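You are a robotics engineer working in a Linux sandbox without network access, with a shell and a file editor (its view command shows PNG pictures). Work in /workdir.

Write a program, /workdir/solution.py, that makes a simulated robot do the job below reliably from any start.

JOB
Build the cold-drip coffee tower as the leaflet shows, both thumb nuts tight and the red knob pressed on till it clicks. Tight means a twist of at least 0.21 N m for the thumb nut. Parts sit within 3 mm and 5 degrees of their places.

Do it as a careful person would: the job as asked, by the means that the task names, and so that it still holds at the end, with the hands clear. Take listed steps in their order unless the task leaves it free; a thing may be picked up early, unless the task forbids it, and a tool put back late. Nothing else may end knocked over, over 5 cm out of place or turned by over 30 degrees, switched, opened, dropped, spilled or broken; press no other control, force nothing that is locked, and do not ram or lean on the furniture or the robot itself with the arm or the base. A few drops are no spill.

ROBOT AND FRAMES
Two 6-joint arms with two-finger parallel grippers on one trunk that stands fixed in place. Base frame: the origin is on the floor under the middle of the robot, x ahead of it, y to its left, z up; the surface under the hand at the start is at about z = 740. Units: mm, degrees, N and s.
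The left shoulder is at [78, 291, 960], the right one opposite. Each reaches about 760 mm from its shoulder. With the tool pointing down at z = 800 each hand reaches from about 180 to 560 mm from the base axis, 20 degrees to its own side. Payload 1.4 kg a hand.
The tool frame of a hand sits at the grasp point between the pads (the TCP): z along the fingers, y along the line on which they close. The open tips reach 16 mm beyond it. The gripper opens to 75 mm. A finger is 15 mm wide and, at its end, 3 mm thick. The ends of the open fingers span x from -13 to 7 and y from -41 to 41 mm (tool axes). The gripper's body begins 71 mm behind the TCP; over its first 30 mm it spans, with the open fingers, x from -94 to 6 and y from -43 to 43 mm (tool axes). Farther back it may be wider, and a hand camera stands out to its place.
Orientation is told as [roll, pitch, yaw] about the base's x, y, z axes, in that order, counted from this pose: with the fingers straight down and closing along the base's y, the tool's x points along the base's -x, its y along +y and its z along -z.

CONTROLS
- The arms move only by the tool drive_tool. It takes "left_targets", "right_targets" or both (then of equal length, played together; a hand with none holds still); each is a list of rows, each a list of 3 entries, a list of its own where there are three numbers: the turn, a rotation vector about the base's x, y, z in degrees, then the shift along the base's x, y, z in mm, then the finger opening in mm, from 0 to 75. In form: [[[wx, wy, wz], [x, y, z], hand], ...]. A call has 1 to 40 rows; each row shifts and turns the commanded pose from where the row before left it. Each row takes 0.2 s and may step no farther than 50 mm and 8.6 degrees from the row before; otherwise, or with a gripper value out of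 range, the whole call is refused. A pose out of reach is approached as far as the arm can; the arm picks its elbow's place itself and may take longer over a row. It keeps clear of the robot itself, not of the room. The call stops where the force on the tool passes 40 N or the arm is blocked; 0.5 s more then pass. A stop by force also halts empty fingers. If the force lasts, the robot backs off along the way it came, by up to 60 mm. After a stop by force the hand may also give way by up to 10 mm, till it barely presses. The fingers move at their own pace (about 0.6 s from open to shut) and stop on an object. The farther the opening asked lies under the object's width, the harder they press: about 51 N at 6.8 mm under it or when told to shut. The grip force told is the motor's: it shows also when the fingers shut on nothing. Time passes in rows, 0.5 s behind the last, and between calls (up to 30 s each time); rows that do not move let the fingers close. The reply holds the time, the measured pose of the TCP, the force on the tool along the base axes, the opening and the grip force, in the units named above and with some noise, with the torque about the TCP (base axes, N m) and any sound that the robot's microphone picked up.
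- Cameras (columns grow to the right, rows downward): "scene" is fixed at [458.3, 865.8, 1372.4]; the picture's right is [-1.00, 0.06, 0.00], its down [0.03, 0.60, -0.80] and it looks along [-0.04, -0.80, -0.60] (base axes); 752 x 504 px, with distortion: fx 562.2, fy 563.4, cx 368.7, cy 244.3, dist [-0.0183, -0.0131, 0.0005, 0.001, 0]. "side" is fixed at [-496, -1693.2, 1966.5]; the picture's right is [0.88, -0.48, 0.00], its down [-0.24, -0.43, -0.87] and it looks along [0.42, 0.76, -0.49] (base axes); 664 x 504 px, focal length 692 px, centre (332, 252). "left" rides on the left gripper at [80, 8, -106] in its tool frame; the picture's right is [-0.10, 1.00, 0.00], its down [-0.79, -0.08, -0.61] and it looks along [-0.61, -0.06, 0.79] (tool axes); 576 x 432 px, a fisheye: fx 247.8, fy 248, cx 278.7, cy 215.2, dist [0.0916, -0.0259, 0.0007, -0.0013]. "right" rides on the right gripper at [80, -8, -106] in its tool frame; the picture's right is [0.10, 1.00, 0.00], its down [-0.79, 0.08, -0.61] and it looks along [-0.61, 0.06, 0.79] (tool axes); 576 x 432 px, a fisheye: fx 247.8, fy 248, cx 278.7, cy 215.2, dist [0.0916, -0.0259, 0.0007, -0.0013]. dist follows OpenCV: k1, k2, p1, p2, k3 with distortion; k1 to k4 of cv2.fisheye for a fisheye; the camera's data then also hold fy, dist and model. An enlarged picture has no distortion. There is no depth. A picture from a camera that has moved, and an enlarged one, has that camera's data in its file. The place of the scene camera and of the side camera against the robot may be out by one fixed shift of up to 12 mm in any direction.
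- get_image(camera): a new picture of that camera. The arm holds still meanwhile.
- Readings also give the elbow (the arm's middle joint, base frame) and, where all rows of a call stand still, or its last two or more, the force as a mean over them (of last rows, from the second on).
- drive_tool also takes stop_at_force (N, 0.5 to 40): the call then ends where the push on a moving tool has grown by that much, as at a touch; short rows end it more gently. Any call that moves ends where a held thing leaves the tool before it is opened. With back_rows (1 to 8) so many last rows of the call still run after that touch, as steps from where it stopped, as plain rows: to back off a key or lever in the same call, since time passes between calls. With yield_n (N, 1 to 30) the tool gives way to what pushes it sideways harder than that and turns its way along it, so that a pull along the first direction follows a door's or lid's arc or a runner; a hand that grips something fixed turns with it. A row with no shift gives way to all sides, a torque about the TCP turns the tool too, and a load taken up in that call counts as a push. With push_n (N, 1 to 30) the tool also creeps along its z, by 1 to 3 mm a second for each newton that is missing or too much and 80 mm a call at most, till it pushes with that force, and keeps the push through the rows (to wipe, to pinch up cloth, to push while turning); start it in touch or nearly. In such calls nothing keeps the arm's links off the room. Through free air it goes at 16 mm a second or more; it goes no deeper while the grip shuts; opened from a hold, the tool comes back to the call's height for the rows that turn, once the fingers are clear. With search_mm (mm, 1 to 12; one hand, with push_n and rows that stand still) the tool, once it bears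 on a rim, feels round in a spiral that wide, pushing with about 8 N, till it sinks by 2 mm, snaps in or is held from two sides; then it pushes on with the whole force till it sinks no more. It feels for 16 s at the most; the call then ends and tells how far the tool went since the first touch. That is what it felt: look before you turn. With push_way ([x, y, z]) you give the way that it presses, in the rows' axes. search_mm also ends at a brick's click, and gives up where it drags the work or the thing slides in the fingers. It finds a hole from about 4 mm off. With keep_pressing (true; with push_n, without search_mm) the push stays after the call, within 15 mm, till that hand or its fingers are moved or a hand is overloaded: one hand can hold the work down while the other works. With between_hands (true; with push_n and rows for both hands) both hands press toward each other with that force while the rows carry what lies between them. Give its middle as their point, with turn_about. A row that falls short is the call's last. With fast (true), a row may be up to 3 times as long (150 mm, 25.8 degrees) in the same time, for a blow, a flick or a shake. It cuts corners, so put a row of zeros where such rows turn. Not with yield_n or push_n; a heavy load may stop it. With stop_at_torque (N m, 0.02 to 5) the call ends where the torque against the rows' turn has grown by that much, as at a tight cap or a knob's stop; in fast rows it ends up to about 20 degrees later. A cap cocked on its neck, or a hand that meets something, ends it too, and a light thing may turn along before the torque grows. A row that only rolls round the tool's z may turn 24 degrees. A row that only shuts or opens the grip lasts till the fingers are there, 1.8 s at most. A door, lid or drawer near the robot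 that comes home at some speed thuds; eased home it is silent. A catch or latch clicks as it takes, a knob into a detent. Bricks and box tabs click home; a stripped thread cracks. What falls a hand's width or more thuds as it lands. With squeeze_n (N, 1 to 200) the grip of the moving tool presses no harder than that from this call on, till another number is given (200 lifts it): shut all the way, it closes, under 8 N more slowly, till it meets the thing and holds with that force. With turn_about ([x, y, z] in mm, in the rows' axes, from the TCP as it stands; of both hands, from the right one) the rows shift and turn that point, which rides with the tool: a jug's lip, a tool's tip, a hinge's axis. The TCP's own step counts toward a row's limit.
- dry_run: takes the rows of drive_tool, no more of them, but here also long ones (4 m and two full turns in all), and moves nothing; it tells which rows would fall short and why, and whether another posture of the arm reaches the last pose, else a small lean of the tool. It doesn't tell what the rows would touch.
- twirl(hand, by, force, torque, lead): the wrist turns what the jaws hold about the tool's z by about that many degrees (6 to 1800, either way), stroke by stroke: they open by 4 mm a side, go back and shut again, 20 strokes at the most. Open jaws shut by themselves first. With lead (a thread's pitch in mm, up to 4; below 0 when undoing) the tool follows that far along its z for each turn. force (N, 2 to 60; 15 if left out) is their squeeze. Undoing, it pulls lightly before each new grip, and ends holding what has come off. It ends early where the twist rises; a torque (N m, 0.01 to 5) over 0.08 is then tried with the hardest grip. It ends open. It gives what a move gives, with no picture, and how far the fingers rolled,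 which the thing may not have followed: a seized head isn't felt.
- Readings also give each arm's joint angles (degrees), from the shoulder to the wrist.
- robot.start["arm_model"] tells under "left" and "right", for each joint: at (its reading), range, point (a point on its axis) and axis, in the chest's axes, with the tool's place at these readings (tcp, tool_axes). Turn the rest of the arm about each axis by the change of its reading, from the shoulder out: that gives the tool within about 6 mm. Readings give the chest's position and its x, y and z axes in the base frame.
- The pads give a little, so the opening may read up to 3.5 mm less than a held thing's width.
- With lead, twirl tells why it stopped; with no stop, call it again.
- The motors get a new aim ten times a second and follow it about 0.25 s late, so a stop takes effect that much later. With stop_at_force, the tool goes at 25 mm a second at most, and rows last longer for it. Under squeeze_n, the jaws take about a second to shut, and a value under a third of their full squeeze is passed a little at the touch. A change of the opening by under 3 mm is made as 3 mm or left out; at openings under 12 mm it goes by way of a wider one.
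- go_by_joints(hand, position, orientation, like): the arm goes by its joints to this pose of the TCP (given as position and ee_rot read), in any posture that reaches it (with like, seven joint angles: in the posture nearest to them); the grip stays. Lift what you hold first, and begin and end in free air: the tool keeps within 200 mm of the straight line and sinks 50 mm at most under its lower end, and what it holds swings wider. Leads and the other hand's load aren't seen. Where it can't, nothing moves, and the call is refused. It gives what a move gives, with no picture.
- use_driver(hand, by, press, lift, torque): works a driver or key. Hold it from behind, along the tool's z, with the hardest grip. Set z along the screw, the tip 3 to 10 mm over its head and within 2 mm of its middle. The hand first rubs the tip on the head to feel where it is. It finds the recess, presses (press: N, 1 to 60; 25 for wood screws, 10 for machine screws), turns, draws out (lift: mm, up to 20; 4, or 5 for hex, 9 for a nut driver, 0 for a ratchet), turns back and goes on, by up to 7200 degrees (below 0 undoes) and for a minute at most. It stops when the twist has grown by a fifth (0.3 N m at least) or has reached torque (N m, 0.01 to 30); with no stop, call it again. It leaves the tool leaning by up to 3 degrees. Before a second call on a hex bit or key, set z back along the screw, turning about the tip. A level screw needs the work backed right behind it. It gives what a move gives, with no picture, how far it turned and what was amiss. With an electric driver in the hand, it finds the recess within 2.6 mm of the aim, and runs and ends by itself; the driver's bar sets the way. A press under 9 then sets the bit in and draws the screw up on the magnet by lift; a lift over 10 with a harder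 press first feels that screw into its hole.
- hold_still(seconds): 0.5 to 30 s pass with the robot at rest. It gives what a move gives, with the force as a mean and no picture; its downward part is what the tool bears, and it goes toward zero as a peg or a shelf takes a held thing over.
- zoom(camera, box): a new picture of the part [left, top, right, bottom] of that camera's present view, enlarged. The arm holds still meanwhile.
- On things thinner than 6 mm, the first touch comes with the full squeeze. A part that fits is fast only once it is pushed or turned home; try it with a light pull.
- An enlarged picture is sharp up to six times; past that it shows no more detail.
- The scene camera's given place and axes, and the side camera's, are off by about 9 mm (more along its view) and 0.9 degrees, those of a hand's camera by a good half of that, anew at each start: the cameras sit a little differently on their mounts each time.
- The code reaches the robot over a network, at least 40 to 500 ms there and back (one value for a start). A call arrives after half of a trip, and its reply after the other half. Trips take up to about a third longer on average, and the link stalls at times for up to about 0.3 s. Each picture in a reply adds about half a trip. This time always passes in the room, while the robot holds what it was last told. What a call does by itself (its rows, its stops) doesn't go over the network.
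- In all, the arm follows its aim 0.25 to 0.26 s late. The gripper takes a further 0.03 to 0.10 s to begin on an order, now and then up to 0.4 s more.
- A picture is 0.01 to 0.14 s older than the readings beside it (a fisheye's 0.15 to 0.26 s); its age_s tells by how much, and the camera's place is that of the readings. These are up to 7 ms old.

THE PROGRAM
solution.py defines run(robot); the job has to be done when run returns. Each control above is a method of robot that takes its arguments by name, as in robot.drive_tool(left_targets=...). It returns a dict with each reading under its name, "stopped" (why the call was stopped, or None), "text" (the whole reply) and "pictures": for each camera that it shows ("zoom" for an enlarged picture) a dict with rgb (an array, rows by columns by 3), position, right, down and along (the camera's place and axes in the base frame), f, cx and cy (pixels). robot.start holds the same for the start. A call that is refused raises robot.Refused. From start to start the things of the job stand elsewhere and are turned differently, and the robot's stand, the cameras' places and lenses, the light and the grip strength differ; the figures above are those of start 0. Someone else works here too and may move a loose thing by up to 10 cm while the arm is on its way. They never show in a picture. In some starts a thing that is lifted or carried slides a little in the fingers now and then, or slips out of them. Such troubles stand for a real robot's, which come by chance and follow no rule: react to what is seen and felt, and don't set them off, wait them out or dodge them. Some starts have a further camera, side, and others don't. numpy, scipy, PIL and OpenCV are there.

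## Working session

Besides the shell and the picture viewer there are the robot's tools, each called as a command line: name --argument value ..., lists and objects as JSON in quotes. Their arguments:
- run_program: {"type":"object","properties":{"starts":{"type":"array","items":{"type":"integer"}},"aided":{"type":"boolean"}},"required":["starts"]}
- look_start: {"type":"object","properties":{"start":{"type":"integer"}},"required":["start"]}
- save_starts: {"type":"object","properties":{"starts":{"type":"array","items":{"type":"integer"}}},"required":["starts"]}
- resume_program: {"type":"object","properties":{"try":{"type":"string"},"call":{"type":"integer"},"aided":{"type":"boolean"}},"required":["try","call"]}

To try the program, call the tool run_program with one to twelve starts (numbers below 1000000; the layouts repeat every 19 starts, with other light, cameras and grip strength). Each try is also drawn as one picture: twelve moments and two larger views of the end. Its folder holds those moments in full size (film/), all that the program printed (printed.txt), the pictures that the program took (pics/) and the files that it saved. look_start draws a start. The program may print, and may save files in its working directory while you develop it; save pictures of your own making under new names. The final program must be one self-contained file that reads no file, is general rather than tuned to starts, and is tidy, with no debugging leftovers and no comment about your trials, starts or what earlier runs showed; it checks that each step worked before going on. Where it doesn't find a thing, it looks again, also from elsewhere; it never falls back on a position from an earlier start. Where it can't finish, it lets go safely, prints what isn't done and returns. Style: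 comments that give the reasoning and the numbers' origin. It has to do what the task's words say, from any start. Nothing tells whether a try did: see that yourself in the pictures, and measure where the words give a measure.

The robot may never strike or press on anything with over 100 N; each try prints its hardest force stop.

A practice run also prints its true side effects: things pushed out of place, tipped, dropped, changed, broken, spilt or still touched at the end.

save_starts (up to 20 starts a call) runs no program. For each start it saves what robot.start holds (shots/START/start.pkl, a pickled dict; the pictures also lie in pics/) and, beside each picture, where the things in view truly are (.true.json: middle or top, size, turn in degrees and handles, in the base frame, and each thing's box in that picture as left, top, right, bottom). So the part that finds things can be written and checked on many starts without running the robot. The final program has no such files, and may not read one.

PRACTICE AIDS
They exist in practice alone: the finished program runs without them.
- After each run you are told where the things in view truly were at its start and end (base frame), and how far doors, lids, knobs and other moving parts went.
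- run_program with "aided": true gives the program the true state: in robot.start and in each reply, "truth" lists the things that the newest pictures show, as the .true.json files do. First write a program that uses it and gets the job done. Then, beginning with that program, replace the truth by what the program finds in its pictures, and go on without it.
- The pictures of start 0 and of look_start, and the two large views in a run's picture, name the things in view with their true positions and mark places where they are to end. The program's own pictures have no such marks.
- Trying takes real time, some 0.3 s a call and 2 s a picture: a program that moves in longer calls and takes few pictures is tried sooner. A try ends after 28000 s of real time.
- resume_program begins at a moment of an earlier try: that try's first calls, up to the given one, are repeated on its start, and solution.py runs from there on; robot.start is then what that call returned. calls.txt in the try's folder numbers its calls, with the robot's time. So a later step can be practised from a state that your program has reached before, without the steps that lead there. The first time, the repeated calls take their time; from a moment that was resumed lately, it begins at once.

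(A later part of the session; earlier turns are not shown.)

View /workdir/pics/m.png

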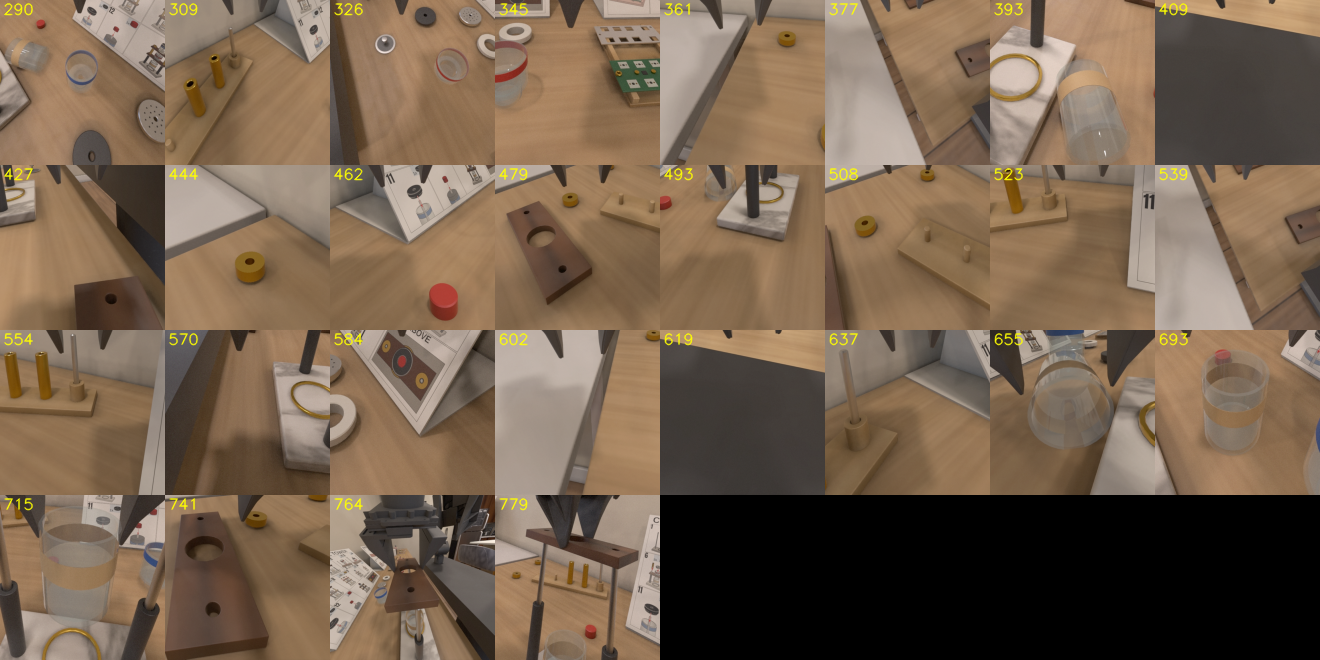

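```bash
cd /workdir; cat dev/src/72_looking.py dev/src/75_hands.py
```

```text
# ---------------------------------------------------------------------------
# Getting about, and looking
# ---------------------------------------------------------------------------

def park(arm):
    """Take the arm high up on its own side."""
    for margin in (18, 8):
        for x, y, z in ((290, 400, 1040), (260, 450, 1050), (380, 420, 1060), (300, 300, 1100)):
            place = np.array([x, arm.sign * y, z])
            T = pose(place, attitude(arm.bearing(place), 30))
            if gap(arm.pose(), T)[0] < 30 or (Room(arm).rate([T]) > 15 and arm.cell.travel(arm, T, margin)):
                return


def bring(arm, T, *later):
    """Take the arm to T, slowly if the way is narrow. The other arm makes way for that, and for the later poses."""
    other = arm.cell.other(arm)
    if min(ball_gap(arm.balls(each), other.balls()) for each in (T, *later)) < 15:
        park(other)
    if not arm.cell.travel(arm, T):
        park(other)
        if not any(arm.cell.travel(arm, T, margin) for margin in (18, 10, 5)):
            raise Trouble(f"the {arm.side} arm finds no way")


def watch(arm, points, busy=(), first=None, distances=(210, 280, 360), dips=(12, 28, 45)):
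    """Take the arm to where its camera has a clear view of the points. Returns whether it got there.

    The other hand will pass through the busy poses. A camera tells little along its line of sight,
    so if a first one looks from a given place, this one should look across that line.
    """
    cell, target = arm.cell, points.mean(axis=0)
    worker, room = cell.other(arm), Room(arm)
    room.balls = np.vstack([room.balls] + [worker.balls(T) for T in busy])
    poses = [arm.vantage(target, arm.bearing(target) + turn, dip, distance)
             for turn in range(-60, 61, 15) for dip in dips for distance in distances]
    here, options = arm.pose(), []
    for T in [here] * bool(busy) + poses:
        camera = T @ arm.camera.relative()
        eye, angles = camera[:3, 3], arm.solve(T)
        # The fingers fill the view from 30 degrees off the tool's z on.
        local = (target - eye) @ T[:3, :3]
        if arm.leeway(angles) > 6 and -0.5 < local[0] / local[2] < 0.1 and abs(local[1]) < 0.4 * local[2]:
            along = 1 if first is None else unit((target - first)[:2]) @ unit((target - eye)[:2])
            score = 5 * np.sqrt(1.001 - along ** 2) - np.linalg.norm(target - eye) / 70 - abs(angles[4]) / 60
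            hidden = cell.hidden(points, eye, arm, fingers=False).mean()
            options.append((score - 10 * hidden + 0.7 * (T is here), T))
    options = (T for _, T in sorted(options, key=lambda option: -option[0]) if room.clearance(T) > 14)
    options = list(itertools.islice(options, 4))
    return any(T is here or cell.travel(arm, T, margin) for margin in (18, 9) for T in options)


def look(cell, points, **ranges):
    """An enlarged view of the points by the nearer hand, or else by the other; None if neither gets one."""
    for arm in sorted(cell.arms, key=lambda arm: -arm.sign * points[:, 1].mean()):
        park(cell.other(arm))
        if watch(arm, points, **ranges):
            return cell.closeup(arm, points)
    return None


def confirm(arm, body, doubt=3):
    """Measure afresh a thing that the hand is close to. Returns False if it is not about there."""
    doubts = [functools.partial(body.root().doubt, shift, shift / 2) for shift in (doubt, 10)]
    return arm.cell.remeasure(arm.cell.closeup(arm, body.bounds(15)), body, doubts, 0.55)


def measure_held(view, body, doubt):
    """Measure a held part. Carrying lets it slide in the fingers by some millimetres and degrees at times."""
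    doubts = [functools.partial(body.doubt_grip, shift, 1.5 * shift) for shift in (doubt, 5, 10)]
    return body.parent.cell.remeasure(view, body, doubts, 0.42)


def grounds(cell, body, view, centre, reach, pitch):
    """A grid of the points round the centre on which the body could rest in sight: on the top, or on a slab."""
    line = np.arange(-reach, reach + 1, pitch)
    grid = centre[:2] + np.stack(np.meshgrid(line, line), axis=-1).reshape(-1, 2)
    others = [other for other in cell.things() if other is not body and other.kind != "leaflet"]
    free = np.all([other.distance(grid) > 0 for other in others if not other.shape.slab], axis=0)
    free &= cell.on_top(grid, -5)
    layers = [(free & (other.distance(grid) == 0), other.pose()[2, 3] + other.shape.slab[2])
              for other in others if other.shape.slab]
    layers.append((free & ~np.any([mask for mask, _ in layers], axis=0), TABLE))
    points = np.vstack([np.pad(grid[mask], ((0, 0), (0, 1)), constant_values=z) for mask, z in layers])
    camera, tops = view.camera.pose(), points + (0, 0, min(body.shape.height, 2 * body.shape.radius) - 1)
    shown = view.lens.shows(carry(inverse(camera), points), 12)
    return points[shown & ~cell.hidden(tops, camera[:3, 3], view.camera.parent, body)]


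def blank_known(cell, view):
    """Wipe from the view the edges within 4 mm of those of the known things, which could pass for a lost one."""
    for body in cell.things():
        T = inverse(view.camera.pose()) @ body.pose()
        points = body.shape.edges(inverse(T)[:3, 3], 3)[0]
        if body.kind == "leaflet":      # its foot and the frame printed along it
            points = np.vstack([np.linspace((x, -210, 0), (x, 210, 0), 140) for x in (-3, 3, 9)])
        points = carry(T, points)
        for point in points[view.lens.shows(points)]:
            radius = int(4 * view.lens.focal[0] / np.linalg.norm(point))
            cv2.circle(view.field, view.lens.pixels(point).astype(int), radius, (0, 0), -1)


def sightings(cell, body, view, centre, reach, pitch):
    """For each way in which the body can rest, its two likeliest poses near the centre: as score and pose, best first.

    The score is the agreement of its edges with the picture's, times the likeness of its colour.
    """
    shape, (_, rings, colour, spread) = body.shape, SIGNS[body.kind]
    back, wood, places = inverse(view.camera.pose()), wood_tint(view), grounds(cell, body, view, centre, reach, pitch)
    if wood is None or len(places) == 0:
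        return []
    origins, tints = carry(back, places).astype(np.float32)[:, None], tint(view.image()) - wood
    blur = 0.7 * pitch * view.lens.focal[0] / np.linalg.norm(carry(back, centre))
    marks = np.vstack([ring(*each, count=8) for each in rings])

    def drawn(T, points):
        return view.lens.pixels(origins + (carry(T, points) @ back[:3, :3].T).astype(np.float32))

    def rate(T):
        seen = back @ shifted(T, (*centre[:2], TABLE))
        points, ways = shape.edges(inverse(seen)[:3, 3], 3 + shape.extent / 10)
        scores = np.maximum(view.agreement(drawn(T, points), view.draw(seen, points, ways)[1], blur), 0).mean(axis=1)
        # Light falls differently on a fallen part, so its colour may stray farther than the signs allow.
        scores *= likeness(sample(tints, drawn(T, marks)).mean(axis=1), colour, 1.5 * np.array(spread))
        if body.kind == "valve":        # only its black tip tells which way round it lies
            foot, top = sample(tints, drawn(T, [(0, 0, 6), (0, 0, 92)]))[..., 0].T
            scores *= 1 + np.clip(top - foot, -0.3, 0.3)
        return scores

    found = []
    for lean in shape.leans:
        span = 180 if shape.slab or body.kind in ("long", "short") else 360
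        yaws = np.arange(0, span, min(100 * pitch / shape.extent, 15)) if lean % 180 or shape.slab else (0,)
        poses = [upright(0, 0, yaw, 0) @ shape.resting(lean) for yaw in yaws]
        scores = np.array([rate(T) for T in poses])
        for _ in range(2):
            turn, place = np.unravel_index(scores.argmax(), scores.shape)
            found.append((scores[turn, place], shifted(poses[turn], places[place])))
            # From one side, a part on a slab looks much like one on the top behind it, so each level gets its turn.
            scores[:, np.linalg.norm((places - places[place]) * (1, 1, 5), axis=1) < 30] = 0
    return sorted(found, key=lambda each: -each[0])


def suppose(body, T, shift):
    """Put the body at a sighting. One that has fallen may lie against something."""
    body.put(None, T, np.zeros(6))
    body.doubt(shift, *((2 * shift, 1.5, 4) if body.fallen() else (shift, 0.3, 0.3)))


def examine(cell, body, T):
    """Look at a sighting from close by and from two sides, and put the body there if it fits both views."""
    suppose(body, T, 3)
    centre, points, views, poses, eye = body.middle(), body.bounds(25), [], [], None
    for _ in range(2):
        view = look(cell, points, first=eye, distances=(230, 280, 340), dips=(32, 45))
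        if view:
            eye = view.camera.pose()[:3, 3]
            poses += [T for score, T in sightings(cell, body, view, centre, 30, 1.5) if score > 0.12]
            views.append(view)
    checkpoint(cell, 'examine', (body, views, centre))  # dev
    twins = [other for other in cell.things() if other.kind == body.kind and other is not body]
    poses = [T for T in poses if all(gap(twin.pose(), T)[0] > 16 for twin in twins)]

    def rating(T):
        """Of two poses that both fit, the one that explains more edges is the true one."""
        suppose(body, T, 2.5)
        fits = [cell.compare(view, body) for view in views]
        log('examine', body.name, T[:3, 3], round(lean_of(T)), [fit and (round(fit.quality, 2), fit.count, round(fit.share, 1), round(fit.surprise, 1)) for fit in fits])
        if all(fit and fit.share > 0.4 and fit.surprise < 4 for fit in fits):
            return sum(fit.count * (fit.quality - 0.6) for fit in fits)
        return 0

    reads = {arm: arm.read for arm in cell.arms}
    best, T = max(((rating(T), T) for T in poses), key=lambda each: each[0], default=(0, T))
    suppose(body, T, 2.5)
    seen = best > 0 and all(cell.measure(view, body, least=0.55) for view in views)
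    cell.recall(reads)
    if not seen:
        body.lose()
    return seen


def seek(cell, body):
    """Look for a lost thing round its last known place, from two sides, and then all over the top.

    Clear sightings are examined at once, and faint ones when nothing better has turned up.
    """
    last, pending, tried = body.pose()[:2, 3], [], []
    spots = [np.array([x, y]) for x in (290, 480, 650) for y in (-490, -300, -100, 100, 300, 490)]
    spots = sorted((spot for spot in spots if cell.on_top(spot, -90)), key=lambda spot: np.linalg.norm(spot - last))
    for count, spot in enumerate([last, last, *spots]):
        centre = np.r_[spot, TABLE + body.shape.height / 2]
        view = look(cell, ring(140, 0) + centre, distances=(330, 400), dips=(45, 55) if count % 2 else (60, 70))
        checkpoint(cell, 'seek', (body, view, centre))  # dev
        if view:
            blank_known(cell, view)
            pending = sorted(pending + sightings(cell, body, view, centre, 130, 3), key=lambda each: -each[0])
        least = 0.12 if count in (1, len(spots) + 1) else 0.22
        for score, T in pending[:4 * (count + 1)]:
            middle = carry(T, (0, 0, body.shape.height / 2))
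            if score > least and all(np.linalg.norm((middle - place)[:2]) > 22 for place in tried):
                log('sighting', body.name, T[:3, 3], round(lean_of(T)), round(score, 2))
                tried.append(middle)
                if examine(cell, body, T):
                    log('found', body.name, body.middle(), round(lean_of(body.pose())))
                    return
    raise Trouble(f"the {body.kind} is not to be found")
# ---------------------------------------------------------------------------
# Taking and setting down
# ---------------------------------------------------------------------------

SQUEEZE = 40    # N; ample for parts of 100 g at most
HARDEST = 200   # lifts the limit on the squeeze
GUARD = 14      # N; a careful move ends at this push, which is just over the joints' friction


def grasp(arm, body, grip, hold, way):
    """Close in on a part and grip it. hold is the tool's pose in the part's axes, and way leads there from the hand."""
    def off(distance):
        return shifted(body.pose() @ hold, -distance * unit(way))

    def give_up(reason):
        arm.jaws(gaping(grip))
        arm.trust()
        arm.go(start)
        if not isinstance(body.parent, Arm):
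            body.lose()
        raise Trouble(reason)

    start, planned = arm.pose(), body.pose()
    arm.jaws(gaping(grip))
    if not confirm(arm, body):
        give_up(f"the {body.kind} is not where it was")
    if gap(planned, body.pose())[0] > 20:
        raise Trouble(f"the {body.kind} has been moved")
    arm.settle(off(np.linalg.norm(way)), within=3)
    arm.trust()
    if arm.go(off(8), stop_at_force=GUARD)["stopped"] or not confirm(arm, body, 1):
        give_up(f"the fingers did not get round the {body.kind}")
    arm.settle(off(8))
    for _ in range(3):
        miss = off(0)[:3, 3] - arm.pose()[:3, 3]
        log('take miss', miss)
        if np.linalg.norm(miss) < 1.2:
            break
        arm.nudge(miss)
    slip = twist_between(arm.pose(), off(0))
    arm.grip = grip
    arm.jaws(0, squeeze_n=SQUEEZE)
    log('closed', arm.width, slip)
    if not arm.holds():
        give_up(f"the fingers did not close well on the {body.kind}")
    # The jaws centre the part and square it, so only the error in the plane of the pads remains.
    arm.held = body
    body.put(arm, nudged(np.eye(4), slip * (1, 0, 1, 0, 1, 0)) @ inverse(hold), [0.25, 0.25, 0.25, 0.4, 0.4, 0.4])
    body.doubt_grip(1, 1.5)


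def take(arm, body, grip, heading):
    """Grip a part from above and lift it clear."""
    T, lift = grip.tool(body.footing(), heading), lift_of(body, grip)
    hold = inverse(body.pose()) @ T
    bring(arm, grip.lifted(T, lift), T)
    grasp(arm, body, grip, hold, (T - grip.lifted(T, lift))[:3, 3])
    arm.trust()
    arm.go(grip.lifted(arm.pose(), lift), step=10)


def check_grip(arm):
    """Measure how the carried part now lies in the fingers."""
    if not measure_held(arm.cell.closeup(arm, arm.held.bounds(15)), arm.held, 3):
        raise Trouble(f"the {arm.held.kind} is not as it should be in the fingers")


def release(arm, parent, rest, sigma, rise):
    """Open by a little, leave the part at this rest, and lift the hand off the way it came down."""
    body, arm.held = arm.held, None
    arm.jaws(min(OPEN, arm.grip.width + (4 if body.kind == "carafe" else 7)))      # the rods leave little room
    body.put(parent, rest, sigma)
    arm.trust()
    arm.go(arm.grip.lifted(arm.pose(), rise), step=10, rest=0)


def set_down(arm, goal, heading):
    """Stand the held part on the table."""
    body, lift = arm.held, lift_of(arm.held, arm.grip)

    def over(height):
        return arm.grip.lifted(arm.placing(goal, heading), height)

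    bring(arm, over(lift), over(0))
    measure_held(arm.cell.closeup(arm, body.bounds(15)), body, 3)
    arm.settle(over(lift), within=3)
    arm.trust()
    if not arm.go(over(8), step=12, stop_at_force=GUARD)["stopped"]:
        arm.settle(over(8))
        arm.nudge((0, 0, -11), stop_at_force=6)
    log('set down at', body.pose()[:3, 3], lean_of(body.pose()))
    T = body.pose()
    release(arm, None, upright(*T[:2, 3], yaw_of(T)), ON_TABLE * 2, lift)
    if not confirm(arm, body):
        body.lose()
        raise Trouble(f"the {body.kind} does not stand where it was put")


def put_aside(arm):
    """Stand the held part on a free spot, where it can be gripped afresh."""
    body, grip = arm.held, arm.grip
    room = Room(arm, [body], alone=True)
    for goal in free_spots(arm.cell, body, (420, arm.sign * 120), ()):
        heading = stance(room, grip, goal, lift_of(body, grip), gaping(grip))[1]
        if heading is not None:
            return set_down(arm, goal, heading)
    raise Trouble(f"there is no room to put the {body.kind} down")


def hand_over(giver):
    """Pass the held part to the other hand, which takes it by a usual grip."""
    cell, body, taker = giver.cell, giver.held, giver.cell.other(giver)
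    T, grip, hold = meeting(giver)
    log('meeting', T[:3, 3], giver.solve(T), grip, taker.solve(T @ body.relative() @ hold))
    bring(giver, T)
    check_grip(giver)
    taker.jaws(gaping(grip))
    taking = body.pose() @ hold
    if not any(cell.travel(taker, taking @ pose((0, 0, -STANDOFF)), margin) for margin in (18, 8)):
        raise Trouble(f"the {taker.side} arm finds no way")
    grasp(taker, body, grip, hold, STANDOFF * taking[:3, 2])
    giver.held = None
    giver.jaws(min(OPEN, giver.grip.width + 8))
    giver.trust()
    giver.go(giver.pose() @ pose((0, 0, -STANDOFF)), step=8)
    check_grip(taker)


def pick_up(cell, body):
    """Take a fallen part as it lies, so that the other hand can then take it the right way up."""
    options, footing = [], body.footing()
    for arm, grip in itertools.product(cell.arms, fallen_grips(body)):
        room = Room(arm, [body], alone=True)
        for heading in grip.headings(footing):
            score, _ = stance(room, grip, footing, lift_of(body, grip), gaping(grip), [heading])
            options += [(score, arm, grip, heading)] * bool(np.isfinite(score))
    for _, arm, grip, heading in sorted(options, key=lambda option: -option[0]):
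        if second_holds(grip, inverse(grip.tool(footing, heading)) @ body.pose(), body):
            log('pick up', body.name, arm.side, grip, heading)
            return take(arm, body, grip, heading)
    make_room(cell, body)


def relocate(cell, body, avoid=(), finish=None):
    """Move a part to a free spot. Returns False if there is no way to."""
    plan, goal = fetch_plan(Planner(cell, body), avoid, finish)
    if plan is None:
        return False
    log('relocate', body.name, body.pose()[:2, 3], goal[:2, 3], yaw_of(goal), plan.score, plan.arm.side, plan[2:])
    take(plan.arm, body, plan.grip, plan.take)
    set_down(plan.arm, goal, plan.give)
    return True


def make_room(cell, body):
    """For a part that no hand can get at: move a loose one from beside it, the nearest that can be moved."""
    points = body.balls()[:, :2]
    loose = [other for other in cell.things() if other.name in STEPS and other.kind != "valve"
             and other is not body and other not in cell.tower() and not other.fallen()]
    gaps = {other: other.distance(points).min() for other in loose}
    if not any(relocate(cell, other) for other in sorted(loose, key=gaps.get) if gaps[other] < 70):
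        raise Trouble(f"the {body.kind} is out of reach")


# ---------------------------------------------------------------------------
# Bringing the base to its site
# ---------------------------------------------------------------------------

def at_site(cell):
    T = cell.bodies["base"].pose()
    return (np.abs(T[:2, 3] - cell.site[:2, 3]) < 12).all() and abs(wrapped(yaw_of(T) - yaw_of(cell.site), 180)) < 6


def skim(cell, holds):
    """Carry the gripped base along these tool poses, 6 mm over the top so that it cannot fall, and stand it down.

    Its weight bends the soft wrists, which would swing the slab by up to 30 mm. So the aims lead
    by what the readings show to be missing, till the top takes the weight again.
    """
    ways, leads = {}, {arm: 0 for arm in cell.arms}
    for arm, poses in holds.items():
        arm.trust()
        offset = arm.angles - arm.solve(poses[0])       # how the grip differs from the plan; it fades on the way
        ways[arm] = np.array([arm.solve(raised(T, 6)) for T in poses]) + np.linspace(offset, 0, len(poses))
    for _ in range(4):
        cell.drive({arm: between(arm.aim, arm.chain.tool(way[0] + leads[arm]), 5, 3) for arm, way in ways.items()})
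        leads = {arm: leads[arm] + way[0] - arm.angles for arm, way in ways.items()}
        log('lead', [(twist_between(arm.chain.tool(way[0]), arm.read), arm.force) for arm, way in ways.items()])
    cell.drive({arm: [arm.chain.tool(angles + leads[arm]) for angles in way] for arm, way in ways.items()})
    log('carried', leads.values(), [twist_between(arm.chain.tool(way[-1]), arm.read) for arm, way in ways.items()])
    cell.drive({arm: arm.line(poses[-1], 3) for arm, poses in holds.items()})
    log('stood', [twist_between(poses[-1], arm.pose()) for arm, poses in holds.items()])


def move_base(cell):
    """Clear the base's way, take it by both rods and carry it to its site."""
    base = cell.bodies["base"]
    while (found := base_way(cell))[1]:
        way, parts = found
        if not any(relocate(cell, body, way) for body in sorted(parts, key=lambda body: -body.shape.height)):
            make_room(cell, parts[0])
    holds = rod_holds(cell, found[0])
    if holds is None:
        raise Trouble("the base is out of reach")

    def both(poses, **options):
        for arm in cell.arms:
            arm.trust()
        return cell.drive({arm: [arm.chain.tool(arm.solve(T)) for T in poses(arm)] for arm in cell.arms}, **options)

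    def behind(T):
        """30 mm back from the rod, level."""
        return shifted(T, -30 * unit(T[:3, 2] * (1, 1, 0)))

    def confirm_base(doubt):
        if not any([confirm(arm, base, doubt) for arm in cell.arms]):
            base.lose()
            raise Trouble("the base is not where it was")

    planned = base.pose()
    for arm in cell.arms:
        arm.opening = 34
        bring(arm, behind(holds[arm][0]))
    confirm_base(3)
    if gap(planned, base.pose())[0] > 15:
        raise Trouble("the base has been moved")
    change = base.pose() @ inverse(planned)
    for _ in range(2):
        both(lambda arm: between(arm.pose(), change @ holds[arm][0], 10, 6))
    for arm in cell.arms:
        cell.measure(cell.closeup(arm, carry(arm.pose(), ring(40, 0))), base)
    change = base.pose() @ inverse(planned)
    for arm in cell.arms:
        arm.settle(change @ holds[arm][0])
        arm.opening = 0
    cell.drive({arm: [arm.aim] for arm in cell.arms}, rest=6, squeeze_n=20)
    log('rods', [arm.width for arm in cell.arms])
    if all(3 < arm.width < 11 for arm in cell.arms):
        skim(cell, holds)
        rods = [carry(arm.pose(), PADS)[:2] for arm in cell.arms]
        x, y = rods[0] - rods[1]
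        log('moved', rods, [arm.width for arm in cell.arms])
        base.put(None, upright(*np.mean(rods, axis=0), np.degrees(np.arctan2(y, x))), ON_TABLE * (4, 4, 1, 1, 1, 3))
    for arm in cell.arms:
        arm.opening = 34
    cell.drive({arm: [arm.aim] for arm in cell.arms})
    both(lambda arm: between(arm.pose(), behind(arm.pose()), 10, 6))
    confirm_base(1)
    if not at_site(cell):
        raise Trouble("the base is not at its site")
```

```bash
cd /workdir; cat dev/src/80_tower.py
```

```text
# ---------------------------------------------------------------------------
# Putting parts on the tower. The fits leave half a millimetre and the chamfers
# catch one more, so each entry is steered by both hands' cameras.
# ---------------------------------------------------------------------------

def measure_tower(cell, view, but=None):
    """Fit the tower as one piece. A poor fit may be the camera's fault, or the tower may have been shoved."""
    if view is None:
        return False
    base = cell.bodies["base"]
    parts = [body for body in cell.tower() if body.kind not in ("base", "mesh") and body is not but]
    shifts = ((base, 0), (view.camera.parent, 4), (base, 4), (base, 15))
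    return cell.remeasure(view, base, [functools.partial(who.doubt, mm, mm / 2) for who, mm in shifts], 0.5, parts)


class Fitting:
    """The held part on its way down through its gates."""

    DRIVEN = False      # whether the part needs more than its weight to go home
    ENTERED = 4         # mm under a gate at which the part is surely in; a rod's tip tapers over 3

    def __init__(self, arm, heading):
        self.arm, self.cell, self.body, self.heading = arm, arm.cell, arm.held, heading
        self.step, self.base = STEPS[self.body.name], arm.cell.bodies["base"]
        self.support = self.cell.bodies[self.step.gates[0][0]]
        self.waiting = self.tool(self.step.gates[0][1] + 20)

    def withdraw(self):
        """Lift the hand straight up, to where it waited over the first gate."""
        arm = self.arm
        arm.trust()
        arm.go(raised(arm.pose(), max(self.waiting[2, 3] - arm.pose()[2, 3], 0)), step=10, stop_at_force=GUARD)

    def axis(self, height):
        """The point, at this height over the table, on the axis of what the part is to go on or in."""
        foot = STEPS[self.support.name].foot if self.support is not self.base else 0
        return carry(self.support.pose(), (self.step.x, 0, height - foot))

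    def place(self, height):
        """The part's pose with its foot at this height on the axis."""
        return pose(self.axis(height), self.base.pose()[:3, :3])

    def tool(self, height):
        return self.arm.placing(self.place(height), self.heading)

    def foot(self):
        return self.body.pose()[:3, 3]

    def height(self):
        return (self.foot() - self.axis(0))[2]

    def frame(self, gate, wide=True):
        """Points round the gate and the part over it. A wide frame takes in both rods, as one alone is ambiguous."""
        radius, top = max(self.body.shape.radius + 8, 35), min(self.body.shape.height + 10, 70)
        rods = carry(self.base.pose(), rectangle(-ROD - 10, ROD + 10, -5, 5, min(gate, ROD_TOP) - 25))
        return np.vstack([ring(radius, z) + self.axis(gate) for z in (-25, 5, top)] + [rods] * wide)

    def inspect(self, gate, doubt=0.7):
        """Measure the part against the tower with both cameras."""
        self.base.doubt(0.6, 0.4)
        seen = False
        for arm in (self.cell.other(self.arm), self.arm):
            view = self.cell.closeup(arm, np.vstack([self.frame(gate, arm is not self.arm), self.body.bounds(5)]))
            if measure_tower(self.cell, view):
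                if self.support is not self.base:
                    self.cell.measure(view, self.support, most=4)
                seen |= measure_held(view, self.body, 0 if seen else doubt)
        log('inspect', self.foot() - self.axis(gate), 'lean', round(lean_of(self.body.pose()), 1), 'yaw', wrapped(yaw_of(self.body.pose()) - yaw_of(self.base.pose()), 180).round(1))
        if not seen:
            raise Trouble(f"the {self.body.kind} is not as it should be in the fingers")

    def centre(self, target):
        """Bring the foot to this point. Each small move ends a little off by chance, so it may take a few."""
        for _ in range(5):
            miss = target - self.foot()
            if np.linalg.norm(miss * (1, 1, 0.3)) < 0.5:
                return
            self.arm.nudge(miss * 0.8, self.foot())
            log('centre', self.foot() - target)

    def square(self, gate):
        """Bring the part upright just over the gate, as the cameras see it. A degree moves a shelf's holes by 1 mm."""
        limit = 0.5 if self.body.shape.slab else 1.3
        for count in range(3):
            distance, angle = gap(self.arm.pose(), self.tool(gate + 4))
            if distance < 4 and angle < limit + 0.3 * count:
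                break
            self.arm.settle(self.tool(gate + 4), within=min(limit, 1), tries=2)
            self.inspect(gate)

    def enter(self, gate):
        """Take the foot through a gate. A part that lands on the rim is lifted again, never forced.

        The fits may err the same way each time, so further tries sway ever wider on their way down.
        A shelf has to find two holes at once, so it is also turned to and fro.
        """
        arm, enough = self.arm, min(self.ENTERED, max(2.2, gate - self.step.foot - 2))
        for count in range(8):
            if self.has_slid():
                raise Trouble(f"the {self.body.kind} has slid in the fingers")
            self.square(gate)
            self.centre(self.axis(gate + 2))
            way = self.axis(gate - enough - 3) - self.foot()
            if count or self.body.shape.slab:
                arm.wriggle(way, self.foot(), min(1.5 + 0.3 * count, 3), 3.5 * bool(self.body.shape.slab))
            else:
                arm.nudge(way, self.foot(), stop_at_force=GUARD)
            log('down', self.foot() - self.axis(gate), self.arm.force)
            self.inspect(gate)
            depth = gate - self.height()
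            if depth > enough and np.linalg.norm(self.foot() - self.axis(gate - depth)) < 4:
                return
            arm.nudge((0, 0, enough + 7), self.foot())
            self.inspect(gate)
        raise Trouble(f"the {self.body.kind} does not go in")

    def lower(self, height):
        """Go on down what guides the part, to this height.

        It has to be upright before it gets deep, or it jams. A jam bends the soft wrist and tips the tower
        well before the force shows it. So the hand goes down in stages, and back again if it lags in one.
        """
        arm = self.arm
        for _ in range(3):
            arm.trust()
            levels = np.linspace(self.height(), height, int(abs(self.height() - height) / 5) + 2)[1:]
            path = [arm.chain.tool(arm.solve(self.tool(level))) for level in levels]
            path[:1] = between(arm.aim, path[0], 5, 1.5)
            for first in range(0, len(path), 3):
                start = arm.aim
                stopped = self.cell.drive({arm: path[first:first + 3]}, stop_at_force=GUARD)["stopped"]
                log('lowering', self.foot() - self.axis(0), (arm.read - arm.aim)[:3, 3], arm.force)
                if (stopped or (arm.read - arm.aim)[2, 3] > 7) and self.height() > height + 2.5:
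                    self.cell.drive({arm: between(arm.aim, start, 5, 6)})
                    raise Trouble(f"the {self.body.kind} sticks on its way down")
            if self.height() < height + 2.5:
                return

    def busy(self):
        """Poses that the working hand will pass through."""
        return [self.tool(height) for height in np.linspace(self.step.foot, self.step.gates[0][1] + 40, 4)]

    def post(self, gate, busy):
        """Send the other hand to watch the gate, or else out of the way."""
        other = self.cell.other(self.arm)
        if not watch(other, self.frame(gate, False), busy, self.arm.camera.pose()[:3, 3]):
            log('no observer')
            park(other)

    def pass_gates(self):
        for count, (name, gate) in enumerate(self.step.gates):
            if count:
                self.lower(gate + 6)
            self.support = self.cell.bodies[name]
            self.post(gate, self.busy())
            self.inspect(gate, 2 if count else 4)
            self.enter(gate)

    def has_slid(self):
        """Whether the part has slid so far in the fingers that the hand lacks the room or the reach to bring it home.

        Each press on a rim turns it by a degree. The valve rod cannot be put down, but has ample room round it.
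        """
        arm, heights = self.arm, np.linspace(self.step.foot + 4, self.step.gates[0][1] + 12, 8)
        poses, planned = [self.tool(z) for z in heights], [arm.grip.tool(self.place(z), self.heading) for z in heights]
        room = Room(arm, [self.body], alone=True)
        spare, meant = (min(room.clearance(T, arm.grip.width + 6) for T in each) for each in (poses, planned))
        stuck = spare < min(meant - 3, 0.5) or min(arm.leeway(arm.solve(T)) for T in poses) < 0
        log('slid?', np.round(gap(poses[0], planned[0]), 1), round(spare, 1), round(meant, 1), stuck)
        return self.body.kind != "valve" and (stuck or max(gap(poses[0], planned[0])) > 12)

    def seat(self):
        """Lower the part till it rests."""
        self.lower(self.step.foot + 2)
        for _ in range(3):
            self.arm.nudge(self.axis(self.step.foot - 2) - self.foot(), self.foot(), stop_at_force=6)
            log('seated', self.foot() - self.axis(self.step.foot), self.arm.force)
            if self.height() < self.step.foot + 0.7:
                break

    def rest(self):
        """The part's place on its support."""
        return inverse(self.support.pose()) @ pose(self.axis(self.step.foot), self.support.pose()[:3, :3])

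    def let_go(self):
        rise = max(self.step.gates[0][1] + 12 - self.step.foot, lift_of(self.body, self.arm.grip))
        self.base.doubt(0.5, 0.3)
        release(self.arm, self.support, self.rest(), np.full(6, 0.3), rise)

    def find(self):
        """Measure the loose part at its place with an open mind, if need be from a second side.

        It counts as lost if it is not about there.
        """
        cell, body, other, eye = self.cell, self.body, self.cell.other(self.arm), None
        self.base.doubt(0.6, 0.4)
        for _ in range(2):
            body.put(self.support, self.rest(), [1.5, 1.5, 3, 3, 3, 1])
            watch(other, body.bounds(5), [self.arm.pose()], eye)
            seen, eye = False, other.camera.pose()[:3, 3]
            for arm in (other, self.arm):
                view = cell.closeup(arm, np.vstack([self.frame(self.step.foot, arm is other), body.bounds(5)]))
                seen |= measure_tower(cell, view, but=body) and cell.measure(view, body, least=0.5) > 0
            log('check', seen, twist_between(self.rest(), body.relative()), np.sqrt(np.diag(cell.belief.cov)[body.slot]))
            if seen and self.height() > self.step.foot - 3:     # a lower fit has taken the support for the part
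                return True
        body.lose()
        return False

    def in_place(self):
        """The task's 3 mm and 5 degrees. What it sits in centres the part, so only height and lean can be wrong."""
        return self.height() < self.step.foot + 3 and lean_of(self.body.pose()) < 5

    def done(self):
        return self.find() and self.in_place()

    def regrip(self):
        """Take hold of the part again where it sits on the tower."""
        arm, body = self.arm, self.body
        T, lift = arm.grip.tool(self.place(self.height()), self.heading), lift_of(body, arm.grip)
        arm.jaws(gaping(arm.grip))
        arm.trust()
        arm.go(raised(T, lift), step=10, stop_at_force=GUARD)
        grasp(arm, body, arm.grip, inverse(body.pose()) @ T, (0, 0, -lift))

    def complete(self):
        """Finish the step, with the part held over its first gate or already on the tower."""
        if self.arm.held:
            self.pass_gates()
        elif self.DRIVEN or not self.in_place():
            self.regrip()
        if self.arm.held:
            self.seat()
            self.let_go()
            if not self.done():
                raise Trouble(f"the {self.body.kind} does not sit in its place")
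        # A seated part has less play than its measurement has error, and that error would bias all later fits.
        self.body.put(self.support, self.rest(), [0.4, 0.4, 0.3, 0.4, 0.4, 0.4])


class Screwing(Fitting):
    """A thumb nut. The strokes are the program's own, as only it knows where the tool's axis truly is."""

    DRIVEN = True
    ENTERED = 2.5
    LEAD = 1.25 / 360   # mm per degree of the M8 thread
    START = 219.5       # the nut drops to this height before its thread takes
    FREE = 1950         # degrees that it surely turns freely, of the 2150 from there to the shelf
    TIGHT = 0.26        # N m; the task's 0.21 and 0.05 for the error of the readings. From 0.3 on the tower may spin.

    def __init__(self, arm, heading):
        super().__init__(arm, heading)
        room = Room(arm, [self.body], alone=True)

        def possible(heading):
            T = self.hand(heading, self.START)
            return arm.leeway(arm.solve(T)) > 1.2 and abs(arm.solve(T)[5]) < 110 and room.clearance(T, 38) > 2

        # A stroke runs clockwise seen from above, over 150 degrees at the most.
        first = last = heading
        for _ in range(30):
            first += 5 * (first - last < 150 and possible(first + 5))
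            last -= 5 * (first - last < 150 and possible(last - 5))
        self.first, self.span = first, max(first - last, 30)
        self.turned, self.drag, self.twists = 0, [0.03], [0, 0]
        log('stroke', first, last)

    def hand(self, heading, height):
        return self.arm.grip.tool(pose(self.axis(height)), heading)

    def sweep(self, start, end, press=0.0, rest=3):
        """Turn the hand about the rod between two points of the stroke. Returns whether nothing stopped it."""
        arm, turns = self.arm, np.linspace(start, end, int(abs(end - start) / 7.5) + 2)
        path = [arm.chain.tool(arm.solve(self.hand(self.first - turn, self.height() - press))) for turn in turns]
        reply = self.cell.drive({arm: between(arm.aim, path[0], 5, 6) + path[1:]}, rest)
        log('sweep', start, end, arm.force, arm.twist, arm.width)
        return not reply["stopped"]

    def go_back(self, end, turned):
        """Open at this point of the stroke, having turned so far; return to its beginning and measure the nut."""
        arm, cell = self.arm, self.cell
        height = max(min(self.height(), self.START) - turned * self.LEAD, self.step.foot)
        self.turned += turned
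        arm.held = None
        arm.jaws(38)
        self.body.put(self.base, pose((self.step.x, 0, height)), [0.2, 0.2, 0.5, 0.3, 0.3, 0.1])
        arm.trust()
        self.sweep(end, 0)
        self.base.doubt(0.6, 0.4)
        for each in (cell.other(arm), arm):
            view = cell.closeup(each, self.frame(ROD_TOP, each is not arm))
            if measure_tower(cell, view):
                cell.measure(view, self.body, least=0.5)
        log('nut at', self.body.relative()[:3, 3], self.turned, yaw_of(self.base.pose()))
        arm.settle(self.hand(self.first, self.height()), tries=2)

    def tight(self):
        """One reading of the twist scatters by 0.03 N m, so the two highest count."""
        return np.mean(sorted(self.twists)[-2:]) >= self.TIGHT

    def stroke(self, squeeze, step, patience):
        """Grip and turn by steps, till the twist has been up for so many of them. Returns whether it was."""
        arm, end, twists = self.arm, 0, [0]
        arm.jaws(0, squeeze_n=squeeze)
        if not arm.holds():
            arm.jaws(38)
            self.body.lose()
            raise Trouble("the nut is not on its rod")
        # A twist that falls again means that the pads slip or the tower spins.
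        while end < self.span and sum(twist > 0.1 for twist in twists) < patience and twists[-1] > max(twists) - 0.1:
            # For a second after a turn, the wrist's own friction still shows in the twist.
            last, end = end, min(end + step, self.span)
            if not self.sweep(last, end, *((2.5, 8) if squeeze == HARDEST else (1, 3))):
                break
            twists.append(arm.twist - np.median(self.drag))
            if twists[-1] < 0.1:
                self.drag.append(arm.twist)
            elif squeeze == HARDEST:
                self.twists.append(twists[-1])
                if self.tight():
                    break
        self.go_back(end, end)
        return max(twists) > 0.1

    def seat(self):
        """Run the nut down and tighten it. On the shelf, its twist grows by 0.017 N m per degree."""
        self.arm.nudge((0, 0, min(self.START - 1 - self.height(), 0)), self.foot(), stop_at_force=6)
        self.post(ROD_TOP, [self.hand(self.first - turn, self.START) for turn in np.linspace(0, self.span, 6)])
        self.go_back(self.first - self.heading, 0)
        while self.turned < 1.6 * self.FREE:
            # Pads that slip on a seated nut soon walk off it, so the steps are short where it may be home.
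            near = self.turned + self.span > self.FREE or self.height() - self.span * self.LEAD < self.step.foot + 1
            if self.stroke(SQUEEZE, 20 if near else self.span, 1) and near:
                break
        for _ in range(5):
            self.stroke(HARDEST, 4, 6)
            log('twist', np.round(sorted(self.twists)[-3:], 2), self.body.relative()[2, 3])
            if self.tight():
                return
        raise Trouble("the nut does not come tight")

    def let_go(self):
        self.arm.trust()
        self.arm.go(raised(self.arm.pose(), 30), step=10, rest=0)


class Pressing(Fitting):
    """The knob. It slides onto the valve rod freely but for the last 2 mm."""

    DRIVEN = True
    MOST = 33   # N; push fits need 30 at the most, and a call stops at 40

    def __init__(self, arm, heading):
        super().__init__(arm, heading)
        self.since = len(self.cell.sounds)

    def done(self):
        """The click is the proof. From then on the knob must not be lifted, as the valve rod would come along."""
        return any(word in sound for sound in self.cell.sounds[self.since:] for word in ("snap", "click"))

    def seat(self):
        arm = self.arm
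        self.lower(self.step.foot + 3)
        eased = raised(arm.aim, -2.5)
        for _ in range(30):
            if self.done() or arm.force[2] > self.MOST:
                break
            # The soft arm turns part of a push aside, which could tip the tower, so it gives way to that.
            stopped = arm.nudge((*np.clip(0.4 * arm.force[:2], -1.5, 1.5), -2), self.foot(), rest=3)["stopped"]
            log('press', arm.force, self.height())
            if stopped:
                eased = arm.aim
                break
        self.cell.drive({arm: between(arm.aim, eased, 5, 6)})


def way_onto(cell, name):
    """A step's place on the tower, and how high over it the part has to come in."""
    step = STEPS[name]
    return cell.bodies["base"].pose() @ pose((step.x, 0, step.foot)), step.gates[0][1] + 12 - step.foot


def mount_plan(cell, name):
    """The plan for this step, or None; and a function that plans it from any other start.

    Of two equal parts, the one that is easier to take gets the step's name.
    """
    (goal, rise), options = way_onto(cell, name), []
    for body in cell.things():
        if body.kind == cell.bodies[name].kind and body not in cell.tower():
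            planner = Planner(cell, body)
            plan = planner.best(body.pose(), goal, rise)
            options.append((plan.score if plan else -gap(body.pose(), goal)[0], plan, planner))
    _, plan, planner = max(options, key=lambda option: option[0])
    cell.rename(planner.body, name)
    return plan, lambda start: planner.best(start, goal, rise)


def fetch(cell, name):
    """Get the step's part into a hand that can take it to its place. Returns that arm and its heading there."""
    for arm in cell.arms:
        if arm.held:
            heading = stance(Room(arm, [arm.held], alone=True), arm.grip, *way_onto(cell, name), arm.grip.width + 6)[1]
            if heading is None:
                raise Trouble(f"the {arm.side} arm cannot take the {arm.held.kind} to its place")
            return arm, heading
    for _ in range(4):
        plan, finish = mount_plan(cell, name)
        if plan:
            log('plan', name, round(plan.score, 1), plan.arm.side, plan[2:])
            take(plan.arm, cell.bodies[name], plan.grip, plan.take)
            return plan.arm, plan.give
        if not relocate(cell, cell.bodies[name], finish=finish):
            make_room(cell, cell.bodies[name])
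    raise Trouble(f"no arm can take the {cell.bodies[name].kind} to its place")


def mount(cell, name):
    """Put a part in its place. One that slips over the tower may well drop onto its place all the same."""
    arm, heading = fetch(cell, name)
    fitting = {"nut": Screwing, "knob": Pressing}.get(arm.held.kind, Fitting)(arm, heading)
    bring(arm, fitting.waiting, *fitting.busy())
    for tries_left in (2, 1, 0):
        try:
            return fitting.complete()
        except Trouble:
            log('TROUBLE fitting', __import__('sys').exception())
            fitting.withdraw()
            if not tries_left or (arm.held and fitting.has_slid()) or (fitting.body.lost and not fitting.find()):
                raise


# ---------------------------------------------------------------------------
# The job
# ---------------------------------------------------------------------------

def free_hands(cell):
    """Stand any held part on the table, the right way up. The valve rod cannot stand, so it stays in the hand."""
    for arm in cell.arms:
        if arm.held and arm.grip not in usual_grips(arm.held):
            hand_over(arm)
    for arm in cell.arms:
        if arm.held and arm.held.kind != "valve":
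            put_aside(arm)


def tidy(cell, name):
    """Before a step: find what is lost, right what has fallen, and have the bare base at its site."""
    free_hands(cell)
    for body in cell.bodies.values():
        if body.lost:
            seek(cell, body)
        for _ in range(4):
            if body.fallen() and (body.kind != "valve" or name == "valve"):
                pick_up(cell, body)
                free_hands(cell)
    if len(cell.tower()) == 1 and not at_site(cell):
        move_base(cell)


def carry_out(cell, name):
    """Do one step. After a mishap, sort things out and begin it again, unless the same one keeps coming back."""
    mishaps = []
    while True:
        checkpoint(cell, name)  # dev
        try:
            tidy(cell, name)
            return mount(cell, name)
        except Trouble as trouble:
            log('TROUBLE', name, trouble)
            mishaps.append(str(trouble))
            if mishaps.count(str(trouble)) == 4 or len(mishaps) == 12 or cell.bodies[name] in cell.tower():
                raise


def clear_away(arm):
    """Take the hand out of the way. A part that it still holds is put aside, or at least lowered till it touches."""
    with contextlib.suppress(Trouble):
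        if arm.held:
            put_aside(arm)
    with contextlib.suppress(Trouble):
        if arm.held:
            drop = arm.held.middle()[2] - TABLE
            arm.trust()
            arm.go(raised(arm.pose(), -drop), step=5, stop_at_force=6)
            release(arm, None, arm.held.pose(), ON_TABLE, drop)
        park(arm)


def run(robot):
    cell, steps = Cell(robot), list(STEPS)
    try:
        survey(cell)
        while steps:
            carry_out(cell, steps[0])
            log('DONE', steps[0])
            steps.pop(0)
    except Trouble as trouble:
        print(f"Stopped: {trouble}. Not done: {', '.join(steps)}.")
    for arm in cell.arms:
        clear_away(arm)
```

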